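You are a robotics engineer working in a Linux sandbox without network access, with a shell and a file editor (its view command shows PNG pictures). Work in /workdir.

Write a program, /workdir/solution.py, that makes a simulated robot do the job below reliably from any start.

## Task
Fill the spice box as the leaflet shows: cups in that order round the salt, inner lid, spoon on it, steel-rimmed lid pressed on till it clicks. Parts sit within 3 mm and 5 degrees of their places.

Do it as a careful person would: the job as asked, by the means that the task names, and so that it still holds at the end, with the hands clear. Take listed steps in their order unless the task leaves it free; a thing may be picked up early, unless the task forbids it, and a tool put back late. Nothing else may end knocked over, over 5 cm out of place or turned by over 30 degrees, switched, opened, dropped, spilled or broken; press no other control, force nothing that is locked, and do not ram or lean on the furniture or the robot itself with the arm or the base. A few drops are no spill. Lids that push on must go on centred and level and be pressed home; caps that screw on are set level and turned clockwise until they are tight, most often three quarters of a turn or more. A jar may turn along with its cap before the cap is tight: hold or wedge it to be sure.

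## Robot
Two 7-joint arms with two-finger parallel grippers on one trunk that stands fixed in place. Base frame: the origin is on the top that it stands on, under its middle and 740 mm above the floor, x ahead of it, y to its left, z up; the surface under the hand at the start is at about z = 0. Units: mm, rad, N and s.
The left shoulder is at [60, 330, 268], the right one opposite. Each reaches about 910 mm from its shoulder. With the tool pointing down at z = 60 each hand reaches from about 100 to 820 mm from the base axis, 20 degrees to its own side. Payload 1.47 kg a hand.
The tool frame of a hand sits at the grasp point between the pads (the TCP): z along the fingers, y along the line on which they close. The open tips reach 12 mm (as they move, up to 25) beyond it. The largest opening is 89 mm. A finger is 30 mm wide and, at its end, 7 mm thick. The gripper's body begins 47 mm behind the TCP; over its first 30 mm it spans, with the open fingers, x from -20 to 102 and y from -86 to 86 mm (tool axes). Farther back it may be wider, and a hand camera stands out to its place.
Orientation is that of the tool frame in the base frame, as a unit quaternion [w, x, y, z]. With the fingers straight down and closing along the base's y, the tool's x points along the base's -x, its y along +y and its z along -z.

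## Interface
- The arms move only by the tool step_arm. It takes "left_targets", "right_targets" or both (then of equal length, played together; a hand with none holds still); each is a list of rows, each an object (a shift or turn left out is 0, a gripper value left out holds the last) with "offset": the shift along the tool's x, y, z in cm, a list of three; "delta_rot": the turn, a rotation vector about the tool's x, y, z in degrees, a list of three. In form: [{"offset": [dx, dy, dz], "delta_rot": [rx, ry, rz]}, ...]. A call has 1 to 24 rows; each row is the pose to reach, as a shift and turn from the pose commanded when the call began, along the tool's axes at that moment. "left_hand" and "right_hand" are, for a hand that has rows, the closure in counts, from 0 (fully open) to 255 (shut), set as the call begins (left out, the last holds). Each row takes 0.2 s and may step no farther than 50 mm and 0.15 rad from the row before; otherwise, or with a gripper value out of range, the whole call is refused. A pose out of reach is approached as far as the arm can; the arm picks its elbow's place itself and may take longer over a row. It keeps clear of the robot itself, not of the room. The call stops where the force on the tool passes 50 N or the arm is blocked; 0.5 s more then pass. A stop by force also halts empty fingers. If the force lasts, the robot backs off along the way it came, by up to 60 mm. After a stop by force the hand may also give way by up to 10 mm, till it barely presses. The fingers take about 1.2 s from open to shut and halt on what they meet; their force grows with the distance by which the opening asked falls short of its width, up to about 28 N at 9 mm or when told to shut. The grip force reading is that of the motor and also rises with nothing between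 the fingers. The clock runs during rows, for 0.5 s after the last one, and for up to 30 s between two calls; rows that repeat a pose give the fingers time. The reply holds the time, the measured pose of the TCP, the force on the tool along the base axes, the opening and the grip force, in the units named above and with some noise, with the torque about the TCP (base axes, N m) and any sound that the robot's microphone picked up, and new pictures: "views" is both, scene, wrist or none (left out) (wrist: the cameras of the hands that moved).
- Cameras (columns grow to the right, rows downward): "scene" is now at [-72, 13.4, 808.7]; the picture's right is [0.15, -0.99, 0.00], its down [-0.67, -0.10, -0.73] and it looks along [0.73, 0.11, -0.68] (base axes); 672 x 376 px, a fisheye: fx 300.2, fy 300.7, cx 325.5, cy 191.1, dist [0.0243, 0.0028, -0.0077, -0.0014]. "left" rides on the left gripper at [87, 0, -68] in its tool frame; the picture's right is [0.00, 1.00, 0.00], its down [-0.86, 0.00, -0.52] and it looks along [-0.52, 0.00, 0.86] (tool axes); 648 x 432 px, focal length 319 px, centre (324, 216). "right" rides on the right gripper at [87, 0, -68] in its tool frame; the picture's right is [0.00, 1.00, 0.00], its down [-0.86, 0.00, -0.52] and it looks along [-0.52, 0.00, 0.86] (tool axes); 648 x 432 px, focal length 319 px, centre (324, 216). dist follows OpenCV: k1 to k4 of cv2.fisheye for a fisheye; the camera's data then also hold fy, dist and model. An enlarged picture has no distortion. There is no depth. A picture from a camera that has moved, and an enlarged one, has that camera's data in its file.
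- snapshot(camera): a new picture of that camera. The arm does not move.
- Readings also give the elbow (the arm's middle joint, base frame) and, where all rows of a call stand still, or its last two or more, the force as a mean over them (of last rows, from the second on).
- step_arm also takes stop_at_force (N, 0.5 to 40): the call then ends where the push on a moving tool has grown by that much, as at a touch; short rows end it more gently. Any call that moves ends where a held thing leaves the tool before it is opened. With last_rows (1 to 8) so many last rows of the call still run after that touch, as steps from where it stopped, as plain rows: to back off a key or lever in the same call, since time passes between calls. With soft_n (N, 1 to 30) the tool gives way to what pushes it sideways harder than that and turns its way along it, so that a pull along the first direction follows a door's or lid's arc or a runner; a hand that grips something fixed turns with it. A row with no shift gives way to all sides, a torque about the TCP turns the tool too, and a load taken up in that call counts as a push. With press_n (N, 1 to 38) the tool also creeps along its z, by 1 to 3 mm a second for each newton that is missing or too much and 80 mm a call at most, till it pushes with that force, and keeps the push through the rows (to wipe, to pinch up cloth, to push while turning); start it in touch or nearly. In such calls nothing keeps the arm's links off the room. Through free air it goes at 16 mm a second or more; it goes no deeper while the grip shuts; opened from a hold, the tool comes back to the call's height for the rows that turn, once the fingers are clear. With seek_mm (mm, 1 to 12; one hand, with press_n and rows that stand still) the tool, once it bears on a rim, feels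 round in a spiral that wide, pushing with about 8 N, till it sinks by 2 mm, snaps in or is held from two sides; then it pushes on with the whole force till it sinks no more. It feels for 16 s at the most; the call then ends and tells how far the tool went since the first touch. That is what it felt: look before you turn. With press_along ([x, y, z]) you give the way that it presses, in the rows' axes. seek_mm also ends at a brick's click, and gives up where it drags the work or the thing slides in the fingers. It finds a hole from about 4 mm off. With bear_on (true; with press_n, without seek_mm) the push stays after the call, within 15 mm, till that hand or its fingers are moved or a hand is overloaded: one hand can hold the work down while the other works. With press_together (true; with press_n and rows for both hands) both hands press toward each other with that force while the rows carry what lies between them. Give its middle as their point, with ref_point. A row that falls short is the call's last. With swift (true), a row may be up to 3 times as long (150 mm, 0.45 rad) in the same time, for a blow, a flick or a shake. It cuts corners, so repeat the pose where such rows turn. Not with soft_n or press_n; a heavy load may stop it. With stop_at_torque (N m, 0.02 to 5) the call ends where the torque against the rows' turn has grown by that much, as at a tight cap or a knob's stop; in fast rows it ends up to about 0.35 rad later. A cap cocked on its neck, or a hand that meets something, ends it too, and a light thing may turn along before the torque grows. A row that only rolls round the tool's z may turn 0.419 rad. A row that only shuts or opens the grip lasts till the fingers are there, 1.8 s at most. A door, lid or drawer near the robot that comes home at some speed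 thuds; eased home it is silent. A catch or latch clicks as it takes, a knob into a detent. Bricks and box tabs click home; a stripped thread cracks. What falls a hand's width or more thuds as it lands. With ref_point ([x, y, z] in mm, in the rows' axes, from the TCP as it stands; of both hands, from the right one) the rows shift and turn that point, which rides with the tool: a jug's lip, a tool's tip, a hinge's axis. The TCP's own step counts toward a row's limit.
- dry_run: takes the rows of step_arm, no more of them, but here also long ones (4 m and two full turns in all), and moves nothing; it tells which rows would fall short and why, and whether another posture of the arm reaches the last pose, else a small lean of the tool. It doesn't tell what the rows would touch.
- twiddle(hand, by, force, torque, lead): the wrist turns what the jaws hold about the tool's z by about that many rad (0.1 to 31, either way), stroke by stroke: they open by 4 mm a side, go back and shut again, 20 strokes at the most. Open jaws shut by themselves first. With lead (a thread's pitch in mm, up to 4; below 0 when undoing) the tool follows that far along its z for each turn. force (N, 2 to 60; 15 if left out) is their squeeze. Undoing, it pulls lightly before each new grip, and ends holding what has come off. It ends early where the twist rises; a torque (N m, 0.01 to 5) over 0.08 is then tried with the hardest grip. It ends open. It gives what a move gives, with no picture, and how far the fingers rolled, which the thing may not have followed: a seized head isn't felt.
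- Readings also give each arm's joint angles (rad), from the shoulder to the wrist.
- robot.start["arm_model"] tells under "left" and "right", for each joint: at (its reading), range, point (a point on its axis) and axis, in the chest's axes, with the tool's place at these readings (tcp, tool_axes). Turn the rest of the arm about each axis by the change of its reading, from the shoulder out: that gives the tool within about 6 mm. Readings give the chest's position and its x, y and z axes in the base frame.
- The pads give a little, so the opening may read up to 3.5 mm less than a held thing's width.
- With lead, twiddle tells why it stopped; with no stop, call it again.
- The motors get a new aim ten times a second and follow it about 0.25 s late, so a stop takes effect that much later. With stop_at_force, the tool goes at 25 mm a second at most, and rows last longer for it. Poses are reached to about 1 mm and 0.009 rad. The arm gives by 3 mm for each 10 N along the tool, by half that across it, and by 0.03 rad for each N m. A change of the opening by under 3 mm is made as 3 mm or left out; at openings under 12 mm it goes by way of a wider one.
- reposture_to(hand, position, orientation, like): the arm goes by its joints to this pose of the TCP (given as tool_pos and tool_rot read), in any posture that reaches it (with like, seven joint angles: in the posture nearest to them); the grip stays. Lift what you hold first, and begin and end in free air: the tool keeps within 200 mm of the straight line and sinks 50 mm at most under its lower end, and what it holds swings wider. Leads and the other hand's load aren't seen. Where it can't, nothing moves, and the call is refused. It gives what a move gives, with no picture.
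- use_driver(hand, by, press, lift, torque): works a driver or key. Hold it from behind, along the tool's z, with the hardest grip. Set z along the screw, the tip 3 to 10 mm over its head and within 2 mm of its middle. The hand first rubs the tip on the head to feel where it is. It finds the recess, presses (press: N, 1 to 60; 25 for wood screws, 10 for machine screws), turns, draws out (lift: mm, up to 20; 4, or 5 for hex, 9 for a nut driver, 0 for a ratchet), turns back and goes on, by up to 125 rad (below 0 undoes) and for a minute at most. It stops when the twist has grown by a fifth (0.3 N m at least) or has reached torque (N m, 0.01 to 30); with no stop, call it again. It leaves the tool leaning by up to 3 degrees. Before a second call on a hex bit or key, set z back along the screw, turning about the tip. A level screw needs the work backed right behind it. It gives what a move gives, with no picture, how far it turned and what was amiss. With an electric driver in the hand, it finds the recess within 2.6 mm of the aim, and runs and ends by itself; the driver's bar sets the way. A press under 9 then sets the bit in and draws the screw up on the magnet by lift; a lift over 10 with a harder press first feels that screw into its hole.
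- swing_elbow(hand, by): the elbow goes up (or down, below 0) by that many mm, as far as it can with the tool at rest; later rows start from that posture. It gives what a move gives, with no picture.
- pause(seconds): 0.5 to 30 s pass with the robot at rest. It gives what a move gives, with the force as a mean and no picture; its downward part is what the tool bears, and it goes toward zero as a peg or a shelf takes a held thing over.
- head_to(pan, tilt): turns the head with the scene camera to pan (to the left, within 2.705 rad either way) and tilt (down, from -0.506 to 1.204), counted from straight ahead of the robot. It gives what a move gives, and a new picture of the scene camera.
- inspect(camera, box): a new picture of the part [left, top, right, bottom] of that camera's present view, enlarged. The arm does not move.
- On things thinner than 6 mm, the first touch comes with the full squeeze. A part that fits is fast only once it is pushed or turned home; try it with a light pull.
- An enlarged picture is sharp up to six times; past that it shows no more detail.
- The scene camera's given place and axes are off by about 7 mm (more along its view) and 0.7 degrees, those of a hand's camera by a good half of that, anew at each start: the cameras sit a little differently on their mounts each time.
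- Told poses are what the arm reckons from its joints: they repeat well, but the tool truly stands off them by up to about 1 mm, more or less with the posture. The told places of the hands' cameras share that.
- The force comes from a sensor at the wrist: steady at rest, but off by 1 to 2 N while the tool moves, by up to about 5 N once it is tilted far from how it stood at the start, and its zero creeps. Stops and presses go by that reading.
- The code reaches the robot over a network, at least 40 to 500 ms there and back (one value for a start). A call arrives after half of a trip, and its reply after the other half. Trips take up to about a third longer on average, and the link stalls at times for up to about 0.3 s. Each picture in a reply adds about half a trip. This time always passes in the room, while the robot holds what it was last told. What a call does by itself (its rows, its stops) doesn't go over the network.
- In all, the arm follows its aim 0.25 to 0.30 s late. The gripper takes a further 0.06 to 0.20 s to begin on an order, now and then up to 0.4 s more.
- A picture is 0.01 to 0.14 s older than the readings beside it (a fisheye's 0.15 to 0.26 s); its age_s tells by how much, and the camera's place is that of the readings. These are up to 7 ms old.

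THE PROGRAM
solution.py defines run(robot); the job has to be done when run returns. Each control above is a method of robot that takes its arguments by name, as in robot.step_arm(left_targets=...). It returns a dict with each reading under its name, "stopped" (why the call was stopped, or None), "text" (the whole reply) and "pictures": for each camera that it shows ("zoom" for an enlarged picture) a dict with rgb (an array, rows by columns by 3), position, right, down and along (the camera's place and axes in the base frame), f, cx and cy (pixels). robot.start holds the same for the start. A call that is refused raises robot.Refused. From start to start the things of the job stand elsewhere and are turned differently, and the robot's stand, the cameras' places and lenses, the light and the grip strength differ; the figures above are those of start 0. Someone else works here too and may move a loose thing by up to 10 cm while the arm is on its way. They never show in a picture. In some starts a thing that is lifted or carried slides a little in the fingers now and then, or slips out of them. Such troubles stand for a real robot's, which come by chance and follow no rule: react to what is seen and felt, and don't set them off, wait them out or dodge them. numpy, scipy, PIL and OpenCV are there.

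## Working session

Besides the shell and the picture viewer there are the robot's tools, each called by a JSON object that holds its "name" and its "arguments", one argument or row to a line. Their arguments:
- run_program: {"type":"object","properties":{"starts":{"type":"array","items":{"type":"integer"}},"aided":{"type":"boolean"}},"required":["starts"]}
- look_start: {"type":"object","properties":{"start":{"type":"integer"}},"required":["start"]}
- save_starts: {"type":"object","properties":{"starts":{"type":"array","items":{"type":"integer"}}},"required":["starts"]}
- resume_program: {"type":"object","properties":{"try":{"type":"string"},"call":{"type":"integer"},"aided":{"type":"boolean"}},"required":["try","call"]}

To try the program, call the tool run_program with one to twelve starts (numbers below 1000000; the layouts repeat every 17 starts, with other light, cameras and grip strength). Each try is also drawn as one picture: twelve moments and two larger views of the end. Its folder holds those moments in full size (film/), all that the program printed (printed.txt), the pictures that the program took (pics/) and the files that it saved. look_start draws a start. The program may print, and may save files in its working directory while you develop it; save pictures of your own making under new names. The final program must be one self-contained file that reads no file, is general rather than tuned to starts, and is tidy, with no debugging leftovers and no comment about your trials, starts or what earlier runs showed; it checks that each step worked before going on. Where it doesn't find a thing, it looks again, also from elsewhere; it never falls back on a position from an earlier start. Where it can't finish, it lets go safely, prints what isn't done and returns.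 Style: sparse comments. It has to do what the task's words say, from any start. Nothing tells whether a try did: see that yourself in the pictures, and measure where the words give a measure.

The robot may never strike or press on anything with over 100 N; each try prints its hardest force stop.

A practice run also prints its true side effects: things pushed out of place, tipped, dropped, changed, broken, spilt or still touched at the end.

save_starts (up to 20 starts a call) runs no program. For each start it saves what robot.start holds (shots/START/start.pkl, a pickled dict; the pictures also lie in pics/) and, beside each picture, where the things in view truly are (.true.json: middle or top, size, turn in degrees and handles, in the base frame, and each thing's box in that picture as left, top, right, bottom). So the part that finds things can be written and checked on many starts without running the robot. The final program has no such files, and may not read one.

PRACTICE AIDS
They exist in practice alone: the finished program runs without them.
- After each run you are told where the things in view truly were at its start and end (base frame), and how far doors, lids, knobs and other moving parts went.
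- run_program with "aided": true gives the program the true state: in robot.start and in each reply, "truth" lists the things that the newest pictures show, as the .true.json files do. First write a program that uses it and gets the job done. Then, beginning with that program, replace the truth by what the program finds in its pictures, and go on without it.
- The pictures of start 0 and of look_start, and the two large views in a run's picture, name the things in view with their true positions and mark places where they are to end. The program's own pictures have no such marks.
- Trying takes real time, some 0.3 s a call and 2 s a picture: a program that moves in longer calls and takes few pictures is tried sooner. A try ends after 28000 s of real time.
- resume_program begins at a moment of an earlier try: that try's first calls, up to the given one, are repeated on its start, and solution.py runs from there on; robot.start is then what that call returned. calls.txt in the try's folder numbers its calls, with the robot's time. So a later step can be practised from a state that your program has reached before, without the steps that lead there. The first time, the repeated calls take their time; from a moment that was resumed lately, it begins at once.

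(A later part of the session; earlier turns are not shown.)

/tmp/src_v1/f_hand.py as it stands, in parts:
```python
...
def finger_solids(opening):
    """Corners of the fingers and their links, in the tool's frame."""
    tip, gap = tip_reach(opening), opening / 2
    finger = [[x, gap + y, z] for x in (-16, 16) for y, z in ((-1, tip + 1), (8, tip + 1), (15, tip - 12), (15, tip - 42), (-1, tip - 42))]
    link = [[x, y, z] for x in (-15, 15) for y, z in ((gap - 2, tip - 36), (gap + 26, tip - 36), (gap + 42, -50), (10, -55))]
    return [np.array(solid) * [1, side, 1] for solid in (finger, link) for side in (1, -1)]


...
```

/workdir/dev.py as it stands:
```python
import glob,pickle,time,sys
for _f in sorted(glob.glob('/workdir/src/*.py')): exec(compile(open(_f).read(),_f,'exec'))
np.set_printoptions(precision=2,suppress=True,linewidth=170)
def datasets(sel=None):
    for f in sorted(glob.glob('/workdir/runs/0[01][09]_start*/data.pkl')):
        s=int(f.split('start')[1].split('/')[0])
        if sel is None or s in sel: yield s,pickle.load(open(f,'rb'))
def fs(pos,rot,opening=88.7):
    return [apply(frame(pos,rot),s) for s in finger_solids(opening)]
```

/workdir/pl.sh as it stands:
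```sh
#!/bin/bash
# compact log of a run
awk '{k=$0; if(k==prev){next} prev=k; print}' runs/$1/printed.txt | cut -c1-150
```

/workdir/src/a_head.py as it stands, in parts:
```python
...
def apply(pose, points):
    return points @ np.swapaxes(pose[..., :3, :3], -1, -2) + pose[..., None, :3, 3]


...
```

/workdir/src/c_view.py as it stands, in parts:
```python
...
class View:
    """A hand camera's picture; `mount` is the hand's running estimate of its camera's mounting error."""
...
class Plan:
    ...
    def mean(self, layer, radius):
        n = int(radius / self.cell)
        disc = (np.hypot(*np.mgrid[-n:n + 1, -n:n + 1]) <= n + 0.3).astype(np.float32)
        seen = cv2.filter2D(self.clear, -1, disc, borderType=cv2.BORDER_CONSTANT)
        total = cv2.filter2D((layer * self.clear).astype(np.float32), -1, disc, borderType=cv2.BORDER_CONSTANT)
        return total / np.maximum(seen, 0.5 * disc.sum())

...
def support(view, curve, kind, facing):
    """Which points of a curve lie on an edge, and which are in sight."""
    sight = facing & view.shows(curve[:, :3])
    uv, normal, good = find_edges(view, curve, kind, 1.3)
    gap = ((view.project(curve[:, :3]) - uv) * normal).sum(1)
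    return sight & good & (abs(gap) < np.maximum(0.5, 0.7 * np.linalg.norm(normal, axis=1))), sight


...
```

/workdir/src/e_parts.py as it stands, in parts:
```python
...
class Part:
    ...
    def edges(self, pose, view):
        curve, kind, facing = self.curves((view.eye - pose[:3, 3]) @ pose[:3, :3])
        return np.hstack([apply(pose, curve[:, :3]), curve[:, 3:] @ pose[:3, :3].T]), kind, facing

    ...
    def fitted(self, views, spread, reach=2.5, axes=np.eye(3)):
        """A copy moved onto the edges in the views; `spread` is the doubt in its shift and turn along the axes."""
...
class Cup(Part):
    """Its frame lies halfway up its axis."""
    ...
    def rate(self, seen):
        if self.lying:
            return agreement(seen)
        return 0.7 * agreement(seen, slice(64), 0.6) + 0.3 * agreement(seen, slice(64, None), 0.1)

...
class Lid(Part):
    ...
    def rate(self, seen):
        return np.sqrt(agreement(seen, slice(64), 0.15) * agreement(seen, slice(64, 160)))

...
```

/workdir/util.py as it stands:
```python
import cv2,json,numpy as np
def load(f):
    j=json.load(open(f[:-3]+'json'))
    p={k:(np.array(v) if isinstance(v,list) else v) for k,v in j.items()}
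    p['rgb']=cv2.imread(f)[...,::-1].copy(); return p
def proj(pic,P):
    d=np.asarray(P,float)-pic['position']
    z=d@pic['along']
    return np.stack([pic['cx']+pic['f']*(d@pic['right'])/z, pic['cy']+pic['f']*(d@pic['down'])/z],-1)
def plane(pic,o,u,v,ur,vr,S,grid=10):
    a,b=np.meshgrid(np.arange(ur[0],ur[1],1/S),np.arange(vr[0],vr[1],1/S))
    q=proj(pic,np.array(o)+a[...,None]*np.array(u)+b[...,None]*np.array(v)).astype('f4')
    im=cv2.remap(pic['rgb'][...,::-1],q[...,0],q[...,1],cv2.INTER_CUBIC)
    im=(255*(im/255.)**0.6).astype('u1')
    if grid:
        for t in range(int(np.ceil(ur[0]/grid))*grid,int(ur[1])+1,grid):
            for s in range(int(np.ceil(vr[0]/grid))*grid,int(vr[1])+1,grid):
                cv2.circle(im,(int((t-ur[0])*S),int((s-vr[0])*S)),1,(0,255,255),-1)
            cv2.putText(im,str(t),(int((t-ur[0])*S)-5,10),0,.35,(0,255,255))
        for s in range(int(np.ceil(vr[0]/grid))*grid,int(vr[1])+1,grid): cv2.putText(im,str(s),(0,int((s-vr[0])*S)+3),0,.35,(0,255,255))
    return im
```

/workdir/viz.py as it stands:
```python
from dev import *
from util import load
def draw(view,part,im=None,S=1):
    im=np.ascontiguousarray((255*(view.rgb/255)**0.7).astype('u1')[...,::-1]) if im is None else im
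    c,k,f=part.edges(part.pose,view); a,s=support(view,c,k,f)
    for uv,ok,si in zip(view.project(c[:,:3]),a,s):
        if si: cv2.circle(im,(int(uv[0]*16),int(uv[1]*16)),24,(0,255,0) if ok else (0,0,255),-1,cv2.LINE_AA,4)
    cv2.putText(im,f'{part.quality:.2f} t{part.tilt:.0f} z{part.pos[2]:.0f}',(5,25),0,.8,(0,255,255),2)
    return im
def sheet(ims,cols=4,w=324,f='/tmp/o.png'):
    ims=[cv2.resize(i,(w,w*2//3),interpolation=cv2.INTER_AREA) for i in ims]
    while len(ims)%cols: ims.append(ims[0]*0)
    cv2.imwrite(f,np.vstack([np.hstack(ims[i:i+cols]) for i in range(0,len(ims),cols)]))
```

```bash
cd /workdir && for s in 3 4 5 6 7 8; do echo "== $s"; ./pl.sh 016_start$s | grep "Trying\|STOP\|heard\|refused\|out of reach\|not clear\|Stopped\|Error\|press" | cut -c1-150; ./pl.sh 016_start$s | sed -n '/DONE cumin/,$p' | grep "confirm\|down\|in hand" | tr '\n' ';' | sed 's/  */ /g' | cut -c1-700; echo; done
```

```text
== 3
   out of reach right hand would fall short: row 13, 14 (row 13: the arm would meet the robot's body; short by 9.0 mm and 0.908 rad; another posture o
    heard: snap
   press 15 [339.6 -99.5 106.9] [-5.7, -4.2, 12.4] True
 in hand [-0.3 -0.4 -0.2] 0.3 0.8; down 0.2 0.0 True [ 1. -0.2] [0.3, -0.2, 0.6]; confirm [ 1.1 -0.8 0.3] 0.7 0.78; in hand [0.6 0.3 1. ] 3.4 0.57; down 2.3 0.0 True [-0. 0.1] [-0.1, 0.4, 0.9]; confirm [-0.5 0.6 -0.4] 0.9 0.88; in hand [ 0.1 -0. -0.8] 0.3 0.91; down 3.1 0.0 True [-0.2 0. ] [-0.5, 0.4, -1.4]; confirm [-0.5 0.7 0.8] 0.3 0.83;

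== 4
   STOP stopped in row 9 (left hand): the held thing left the tool; the commanded pose is now the measured one
Trying again: the salt slipped out of the fingers
    heard: snap
   press 15 [ 341.1 -148.4  106.3] [-6.2, -1.5, 13.9] True
 in hand [-1.1 -0.2 -0.1] 0.0 0.88; down 0.3 0.0 True [ 0.4 -1.1] [0.1, -0.1, 0.4]; confirm [0.7 0.2 0.3] 0.4 0.9; in hand [ 0.5 0.1 -0.3] 2.5 0.47; down 2.7 0.0 True [0.6 0.2] [-0.4, -0.2, 0.6]; confirm [ 2.3 -0. -0.1] 0.5 0.78; in hand [ 0.5 -0.3 -0.6] 0.1 0.89; down 1.2 0.0 True [0.1 0.4] [-0.6, 0.5, -0.1]; confirm [ 0.6 0.6 -0.7] 0.3 0.9;

== 5
Trying again: the chilli powder is not where it was
    heard: snap
   press 15 [ 339.9 -149.3  106.3] [-6.8, -0.7, 13.8] True
 in hand [-0.3 -0.6 -0. ] 0.3 0.89; down 0.2 0.0 True [ 0.6 -0. ] [-0.4, 0.6, 0.7]; confirm [ 0.9 -0.7 0.3] 0.2 0.93; in hand [0.2 0.2 0.7] 3.3 0.7; down 1.8 0.0 True [ 0.1 -0.4] [0.2, -0.1, 0.3]; confirm [ 1.2 -0.7 -0.2] 0.9 0.79; in hand [-0. -0.3 -1.5] 0.2 0.91; down 2.5 0.0 True [-0. 0.5] [0.3, 1.3, -2.2]; confirm [-0. 1.3 -0.3] 0.1 0.84;

== 6
Trying again: the cardamom is not where it was
    heard: snap
   press 15 [352.3 -66.9 107.7] [-5.0, -7.3, 12.7] True
 in hand [0.9 1. 0.4] 0.5 0.95; down 0.2 0.0 True [ 0.7 -0.8] [0.4, 0.3, -0.4]; confirm [ 1.2 -0.9 0.2] 0.4 0.88; in hand [0.9 0.1 0.1] 1.3 0.38; down 1.9 0.0 True [-0.1 0.3] [-0.5, 0.0, 0.9]; confirm [-1. 0.5 -0.4] 0.7 0.81; in hand [ 0. 0.2 -1.1] 0.3 0.94; down 2.2 0.0 True [ 0.1 -0.5] [-0.8, -0.2, -1.3]; confirm [ 0.1 -0.2 -0.3] 0.2 0.8;

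== 7
   out of reach right hand would fall short: row 13, 14 (row 13: the arm would meet the robot's body; short by 5.0 mm and 0.768 rad; another posture o
Trying again: the urad dal does not go into its place
   refused right [204. 166. 160.] [ 1.3  0.2 -0.   2.   0.   1.  -0.8] it found no way there; nothing moved
   refused right [204. 166. 160.] [ 1.3  0.2 -0.   2.   0.   1.  -1.1] it found no way there; nothing moved
    heard: snap
   press 15 [ 340.6 -150.2  106.7] [-7.1, -4.0, 14.8] True
 in hand [-0.3 0.1 0.6] 0.4 0.64; down 0.2 0.0 True [ 0.8 -0.7] [-0.2, -0.1, 0.2]; confirm [ 0.4 -0.5 -0. ] 0.4 0.83; in hand [-2.6 0. 0.8] 0.9 0.64; down 1.3 0.0 True [0.5 0.3] [0.0, -0.5, 0.3]; confirm [ 0.3 -1.8 -0.7] 0.7 0.8; in hand [-0.3 0.9 -0.6] 0.5 0.94; down 2.0 0.0 True [0.3 0.5] [0.0, -0.5, -1.8]; confirm [ 0.5 0.1 -0.2] 0.3 0.91;

== 8
   refused right [202. 205. 160.] [ 1.3  0.3 -0.   1.8  0.   1.   0.8] it found no way there; nothing moved
   refused right [202. 205. 160.] [ 1.3  0.3 -0.   1.8  0.   1.   0.3] it found no way there; nothing moved
   out of reach right hand would fall short: row 13, 14 (row 13: the arm would meet the robot's body; short by 10.0 mm and 1.03 rad; another posture o
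   out of reach right hand would fall short: row 13, 14 (row 13: the arm would meet the robot's body; short by 10.0 mm and 1.03 rad; another posture o
   out of reach right hand would fall short: row 13, 14 (row 13: joint 7 at its end (1 is at the shoulder); short by 10.0 mm and 1.03 rad; another pos
    heard: snap
   press 15 [340.5 -48.7 105.6] [-5.6, -2.8, 13.7] True
 in hand [ 0.5 0.4 -0.1] 0.3 0.89; down 0.4 0.0 True [ 0.1 -0.4] [0.3, 0.1, 0.5]; confirm [ 0. -0.3 -0.1] 0.4 0.9; in hand [0.3 0. 1.3] 3.1 0.51; down 1.4 0.0 True [0.8 0.4] [0.2, 0.4, 1.5]; confirm [ 2.2 -0.5 -0.4] 0.4 0.69; in hand [ 0.8 -0.9 -1.4] 0.3 0.92; down 2.9 0.0 True [0. 0.7] [-0.2, 0.4, -1.2]; confirm [ 0.1 0.6 -0.6] 0.2 0.85;
```

```bash
cd /workdir && cat > lg.py <<'E'
from viz import *
TN={'inner lid':'flat inner lid','spoon':'brass spice spoon','steel-rimmed lid':'deep window lid'}
def logs(pat):
    for f in sorted(glob.glob(f'/workdir/runs/{pat}/log.pkl')):
        yield f.split('/')[-2],pickle.load(open(f,'rb'))
def mkview(e):
    p=dict(e['pic']); p['rgb']=cv2.imdecode(p.pop('png'),1)
    return View(p,e['mount'],[apply(e['pose'],s) for s in finger_solids(e['width'])])
def mkpart(e):
    d=e['part']; p=Cup(d['big']) if d['kind']=='Cup' else globals()[d['kind']]()
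    p.pose=d['pose']; p.name=d['name']; return p
def tr(e,name=None):
    name=name or e['part']['name']
    return (e['truth'] or {}).get(TN.get(name,f'{name} cup'))
E
cat > t15.py <<'E'
from lg import *
for r,L in logs('016_*'):
    print(r)
    for e in L:
        if e['part'] and e['part']['name'] in TN and e['stack'][0]=='look':
            g=lambda n:(tr(e,n) or {}).get('centre')
            t=tr(e) or {}
            print('  ',e['part']['name'][:5],e['stack'][1][:8],'tcp',e['pose'][:3,3].round(1),'est',e['part']['pose'][:3,3].round(1),'true',t.get('centre'),t.get('yaw'),t.get('tilt'),'lid',g('inner lid'),'sp',g('spoon')) if e['stack'][1] in('set_down','confirm') else 0
E
python3 t15.py | cut -c1-190; ./pl.sh 016_start7 | sed -n '/DONE salt/,/DONE urad/p' | grep -v colour; ./pl.sh 016_start4 | sed -n '/plan salt/,/DONE salt/p' | grep -v colour
```

```text
016_start15
016_start16
016_start3
   inner set_down tcp [ 338.9 -100.3  112.8] est [ 339.2 -100.    80.4] true [339.0, -101.0, 91.0] 53.0 0 lid [339.0, -101.0, 91.0] sp [308.0, -478.0, 26.0]
   inner confirm tcp [ 339.6 -100.2  174.8] est [ 339.5 -100.1   49.8] true [340.0, -101.0, 60.0] 53.0 0 lid [340.0, -101.0, 60.0] sp [308.0, -478.0, 26.0]
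   spoon set_down tcp [ 290.6 -100.2  103.5] est [291.2 -99.9  80.5] true [291.0, -100.0, 87.0] -90.0 2 lid [340.0, -101.0, 60.0] sp [291.0, -100.0, 87.0]
   spoon confirm tcp [289.8 -93.6 175.1] est [ 289.2 -101.1   52.9] true [289.0, -100.0, 59.0] -90.0 0 lid [341.0, -101.0, 60.0] sp [289.0, -100.0, 59.0]
   steel set_down tcp [ 339.5 -100.8  134.4] est [ 339.2 -101.2   79.2] true [340.0, -101.0, 103.0] -7.0 1 lid [341.0, -101.0, 60.0] sp [289.0, -100.0, 59.0]
   steel confirm tcp [ 339.7 -100.3  174.9] est [340.  -99.8  51. ] true [340.0, -100.0, 76.0] -7.0 0 lid [341.0, -101.0, 60.0] sp [289.0, -100.0, 59.0]
016_start4
   inner set_down tcp [ 341.5 -148.7  113.3] est [ 341.4 -149.    80.8] true [339.0, -149.0, 91.0] -120.0 0 lid [339.0, -149.0, 91.0] sp [308.0, -528.0, 26.0]
   inner confirm tcp [ 341.1 -149.7  175.3] est [ 340.7 -149.1   50.1] true [340.0, -150.0, 60.0] -120.0 0 lid [340.0, -150.0, 60.0] sp [308.0, -528.0, 26.0]
   spoon set_down tcp [ 289.6 -150.6  102.4] est [ 290.1 -150.6   79.5] true [289.0, -151.0, 86.0] -90.0 3 lid [340.0, -150.0, 60.0] sp [289.0, -151.0, 86.0]
   spoon confirm tcp [ 291.1 -144.   175.5] est [ 290.7 -150.2   53.5] true [292.0, -150.0, 59.0] -90.0 0 lid [342.0, -150.0, 60.0] sp [292.0, -150.0, 59.0]
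   steel set_down tcp [ 339.4 -150.5  134.6] est [ 340.  -150.1   79.8] true [339.0, -152.0, 103.0] 142.0 0 lid [342.0, -150.0, 60.0] sp [292.0, -150.0, 59.0]
   steel confirm tcp [ 340.4 -149.8  174.7] est [ 341.  -149.6   52.5] true [340.0, -150.0, 76.0] 141.0 0 lid [342.0, -150.0, 60.0] sp [292.0, -150.0, 59.0]
016_start5
   inner set_down tcp [ 339.9 -151.   112.9] est [ 339.5 -150.9   80.5] true [339.0, -151.0, 90.0] -120.0 1 lid [339.0, -151.0, 90.0] sp [308.0, -528.0, 26.0]
   inner confirm tcp [ 340.3 -149.2  175.5] est [ 340.  -149.5   50.1] true [341.0, -150.0, 60.0] -120.0 0 lid [341.0, -150.0, 60.0] sp [308.0, -528.0, 26.0]
   spoon set_down tcp [ 289.7 -149.3  102.8] est [ 289.2 -149.    79.8] true [289.0, -150.0, 87.0] -91.0 5 lid [341.0, -150.0, 60.0] sp [289.0, -150.0, 87.0]
   spoon confirm tcp [ 290.3 -143.6  175.2] est [ 289.2 -149.9   53.2] true [291.0, -151.0, 59.0] -90.0 0 lid [342.0, -150.0, 60.0] sp [291.0, -151.0, 59.0]
   steel set_down tcp [ 338.3 -150.8  134. ] est [ 338.7 -151.    78.9] true [339.0, -151.0, 104.0] 25.0 1 lid [342.0, -150.0, 60.0] sp [291.0, -151.0, 59.0]
   steel confirm tcp [ 339.6 -151.1  175.1] est [ 339.5 -150.4   52.2] true [340.0, -150.0, 76.0] 25.0 0 lid [342.0, -150.0, 60.0] sp [291.0, -151.0, 59.0]
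016_start6
   inner set_down tcp [351.7 -66.6 111.9] est [351.7 -66.1  79.9] true [352.0, -66.0, 89.0] -130.0 0 lid [352.0, -66.0, 89.0] sp [308.0, -428.0, 26.0]
   inner confirm tcp [353.1 -65.4 175.6] est [350.8 -66.8  50.3] true [353.0, -67.0, 60.0] -130.0 0 lid [353.0, -67.0, 60.0] sp [308.0, -428.0, 26.0]
   spoon set_down tcp [301.6 -65.8 103.6] est [301.1 -66.3  81.1] true [301.0, -67.0, 86.0] -91.0 1 lid [353.0, -67.0, 60.0] sp [301.0, -67.0, 86.0]
   spoon confirm tcp [301.6 -63.9 174.9] est [301.8 -64.9  53.8] true [301.0, -65.0, 59.0] -91.0 0 lid [352.0, -66.0, 60.0] sp [301.0, -65.0, 59.0]
   steel set_down tcp [352.  -65.8 134.6] est [351.5 -66.   78.8] true [352.0, -66.0, 103.0] 77.0 1 lid [352.0, -66.0, 60.0] sp [301.0, -65.0, 59.0]
   steel confirm tcp [351.6 -66.6 174.8] est [351.6 -66.   52.5] true [352.0, -67.0, 76.0] 78.0 0 lid [353.0, -66.0, 60.0] sp [301.0, -65.0, 59.0]
016_start7
   inner set_down tcp [ 341.6 -149.6  112.4] est [ 341.4 -149.4   79.3] true [341.0, -149.0, 89.0] -119.0 1 lid [341.0, -149.0, 89.0] sp [308.0, -528.0, 26.0]
   inner confirm tcp [ 340.3 -149.   175. ] est [ 340.1 -149.8   49.6] true [341.0, -150.0, 60.0] -120.0 0 lid [341.0, -150.0, 60.0] sp [308.0, -528.0, 26.0]
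   spoon set_down tcp [ 289.7 -149.2  102.1] est [ 289.9 -149.4   79.2] true [290.0, -149.0, 85.0] -90.0 3 lid [341.0, -150.0, 60.0] sp [290.0, -149.0, 85.0]
   spoon confirm tcp [ 290.1 -150.   175. ] est [ 290.1 -149.8   53.1] true [290.0, -152.0, 59.0] -90.0 0 lid [340.0, -150.0, 60.0] sp [290.0, -152.0, 59.0]
   steel set_down tcp [ 340.7 -150.5  135.7] est [ 340.6 -150.1   81.1] true [340.0, -150.0, 105.0] 48.0 0 lid [340.0, -150.0, 60.0] sp [290.0, -152.0, 59.0]
   steel confirm tcp [ 339.5 -151.   175.3] est [ 340.5 -149.8   52.2] true [340.0, -150.0, 76.0] 48.0 0 lid [341.0, -150.0, 60.0] sp [290.0, -152.0, 59.0]
016_start8
   inner set_down tcp [339.2 -49.7 111.1] est [339.  -50.2  78.8] true [339.0, -51.0, 89.0] -130.0 1 lid [339.0, -51.0, 89.0] sp [308.0, -428.0, 26.0]
   inner confirm tcp [339.7 -48.5 175. ] est [340.6 -49.5  50.4] true [340.0, -51.0, 60.0] -130.0 0 lid [340.0, -51.0, 60.0] sp [308.0, -428.0, 26.0]
   spoon set_down tcp [291.4 -49.2 104.3] est [291.4 -48.9  81.5] true [291.0, -49.0, 88.0] -90.0 3 lid [340.0, -51.0, 60.0] sp [291.0, -49.0, 88.0]
   spoon confirm tcp [290.  -44.3 175.2] est [290.1 -50.9  53.5] true [292.0, -51.0, 59.0] -91.0 0 lid [341.0, -50.0, 60.0] sp [292.0, -51.0, 59.0]
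   steel set_down tcp [340.1 -50.2 135.7] est [339.3 -49.6  81. ] true [340.0, -51.0, 106.0] -42.0 0 lid [341.0, -50.0, 60.0] sp [292.0, -51.0, 59.0]
   steel confirm tcp [340.5 -50.  175.3] est [340.5 -50.2  52.1] true [340.0, -50.0, 76.0] -43.0 0 lid [342.0, -50.0, 60.0] sp [292.0, -51.0, 59.0]
DONE salt 131.9 [0. 0. 0.]
 plan urad dal True right 2.4 side -45 lean 12 [-0.5 -0.6 -0.   2.8  0.   1.2  0.3]
   out of reach right hand would fall short: row 13, 14 (row 13: the arm would meet the robot's body; short by 5.0 mm and 0.768 rad; another posture o
 plan urad dal True right 2.5 side 105 lean 12 [-0.6 -0.7 -0.1  2.8  0.1  1.2 -2.5]
   see urad dal [ 250.9 -419.5   29.8] 0.0 1.0
   near [ 250.8 -419.4   30.3] 0.1 0.89
   grip 42.0 [ 0.3  0.8 -0.1]
   in hand [ 2.3  0.7 -2.7] 2.2 0.66
   box 0.82 [ 340.98 -150.4    12.29   -0.01]
   down 17.1 0.0 True [0.8 0.1] [0.1, -0.3, 0.3]
   in hand [0.4 0.6 0. ] 0.6 0.68
   box 0.87 [ 340.96 -150.23   11.95    0.01]
   down 17.2 0.0 True [0.3 0.3] [-0.1, -0.2, 0.1]
   in hand [ 0.3  0.1 -0.1] 0.6 0.7
   box 0.87 [ 341.13 -149.92   11.93   -0.05]
   down 17.6 0.0 True [1.2 0.1] [0.0, -0.1, 0.0]
Trying again: the urad dal does not go into its place
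 plan urad dal True right 0.7 side 135 lean 0 [ 0.8 -0.5 -0.   2.5  0.   1.1 -1.6]
   see urad dal [ 293.7 -102.4   31.9] 0.4 0.93
DONE urad dal 184.1 [ 0.3 -0.3 -1. ]
 plan salt True left 2.2 side -63 lean 21 [-0.2 -0.7 -0.2  2.9  0.2  1.1 -1.5]
   see salt [295.2 294.9  25.1] 20.9 0.9
   near [295.  294.7  24.7] 21.1 0.83
   grip 52.8 [-0.1 -0.5  0.1]
   STOP stopped in row 9 (left hand): the held thing left the tool; the commanded pose is now the measured one
Trying again: the salt slipped out of the fingers
 plan salt True left 1.3 side -60 lean 13 [ 0.3 -0.3 -0.1  2.5  0.2  1.  -1. ]
   see salt [377.2 206.   31.5] 77.1 0.27
   see salt [345.3 258.1  30.4] 0.1 0.84
 plan salt True left 0.9 side 240 lean 0 [ 0.2 -0.5  0.   2.7 -0.   0.9 -1.8]
   see salt [343.8 258.   30.1] 0.1 0.85
   near [343.8 258.2  29.4] 0.2 0.86
   grip 54.0 [ 0.1 -0.1 -0.4]
   in hand [ 1.7  0.5 -1.3] 1.4 0.7
   box 0.82 [ 340.93 -149.22   12.03    0.2 ]
   down 2.6 0.0 True [-0.9  0. ] [-0.4, -0.1, 0.5]
   confirm [ 1.   0.2 -0.6] 1.1 0.87
DONE salt 156.6 [0. 0. 0.]
```

```bash
cd /workdir && cat > t16.py <<'E'
from lg import *
import dev
A=[];ims=[]
for r,L in logs(sys.argv[1]):
    for e in L:
        if e['stack'][:2]==['look','set_down'] and e['part']['kind']=='Cup' and e['part']['name'] and tr(e):
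            v=mkview(e); p=mkpart(e); t=tr(e); R=e['pose'][:3,:3]
            q0=p.rate(support(v,*p.edges(p.pose,v)))
            f=p.fitted([v],p.play,4,R)
            e0=(p.pos-t['centre'])@R; e1=(f.pos-t['centre'])@R
            A.append(np.r_[e0,e1,p.tilt-t['tilt'],f.tilt-t['tilt'],q0,f.quality,t['tilt']])
            if abs(e1).max()>2.6 or abs(e0).max()>2.6 or t['tilt']>3:
                print(r,p.name[:5],'prior',e0.round(1),'fit',e1.round(1),'tilt',round(p.tilt,1),round(f.tilt,1),t['tilt'],round(q0,2),round(f.quality,2),e['width'])
                ims.append(draw(v,f)[100:388,108:540])
A=np.array(A);print(len(A),A.mean(0),A.std(0),sep='\n')
sheet(ims[:12],3,432)
E
python3 t16.py '016_*'
```

```text
016_start15 urad  prior [-0.5  0.5  1.1] fit [ 0.8  0.9 -2.6] tilt 0.1 1.3 0 0.22 0.74 41.5
016_start4 urad  prior [ 2.   0.4 -0.4] fit [ 3.1  1.2 -2.5] tilt 0.2 1.3 0 0.24 0.72 42.8
016_start4 urad  prior [ 2.3  1.  -2.5] fit [ 2.4  1.2 -3. ] tilt 0.1 4.5 4 0.37 0.77 41.6
016_start4 urad  prior [ 2.6  1.1 -3.6] fit [ 1.9  1.3 -1.8] tilt 0.3 0.9 1 0.64 0.88 41.6
016_start4 red l prior [-0.5 -0.5 -0.7] fit [-2.7  0.3  0.4] tilt 0.2 2.8 0 0.69 0.7 41.6
016_start4 cumin prior [-0.4  1.  -0.2] fit [-2.8  1.1  1.3] tilt 0.5 3.2 0 0.75 0.57 42.8
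016_start7 urad  prior [ 0.7 -1.4 -1.1] fit [ 3.1 -0.6 -3.7] tilt 0.3 2.5 0 0.31 0.66 42.0
016_start7 urad  prior [ 3.4  0.1 -3.8] fit [ 3.8  0.7 -3.8] tilt 0.2 0.7 2 0.63 0.68 42.0
016_start7 urad  prior [ 2.9 -0.2 -3.5] fit [ 3.3 -0.1 -3.6] tilt 0.4 1.0 3 0.66 0.7 42.0
016_start7 turme prior [ 1.9  0.5 -2.6] fit [-0.   0.5 -0.6] tilt 0.6 1.1 0 0.82 0.77 42.8
72
[ 0.94  0.12 -0.83  0.41  0.23 -0.5  -0.12  0.84  0.58  0.81  0.5 ]
[0.85 0.61 1.01 1.33 0.63 1.17 0.75 1.11 0.19 0.11 0.75]
```

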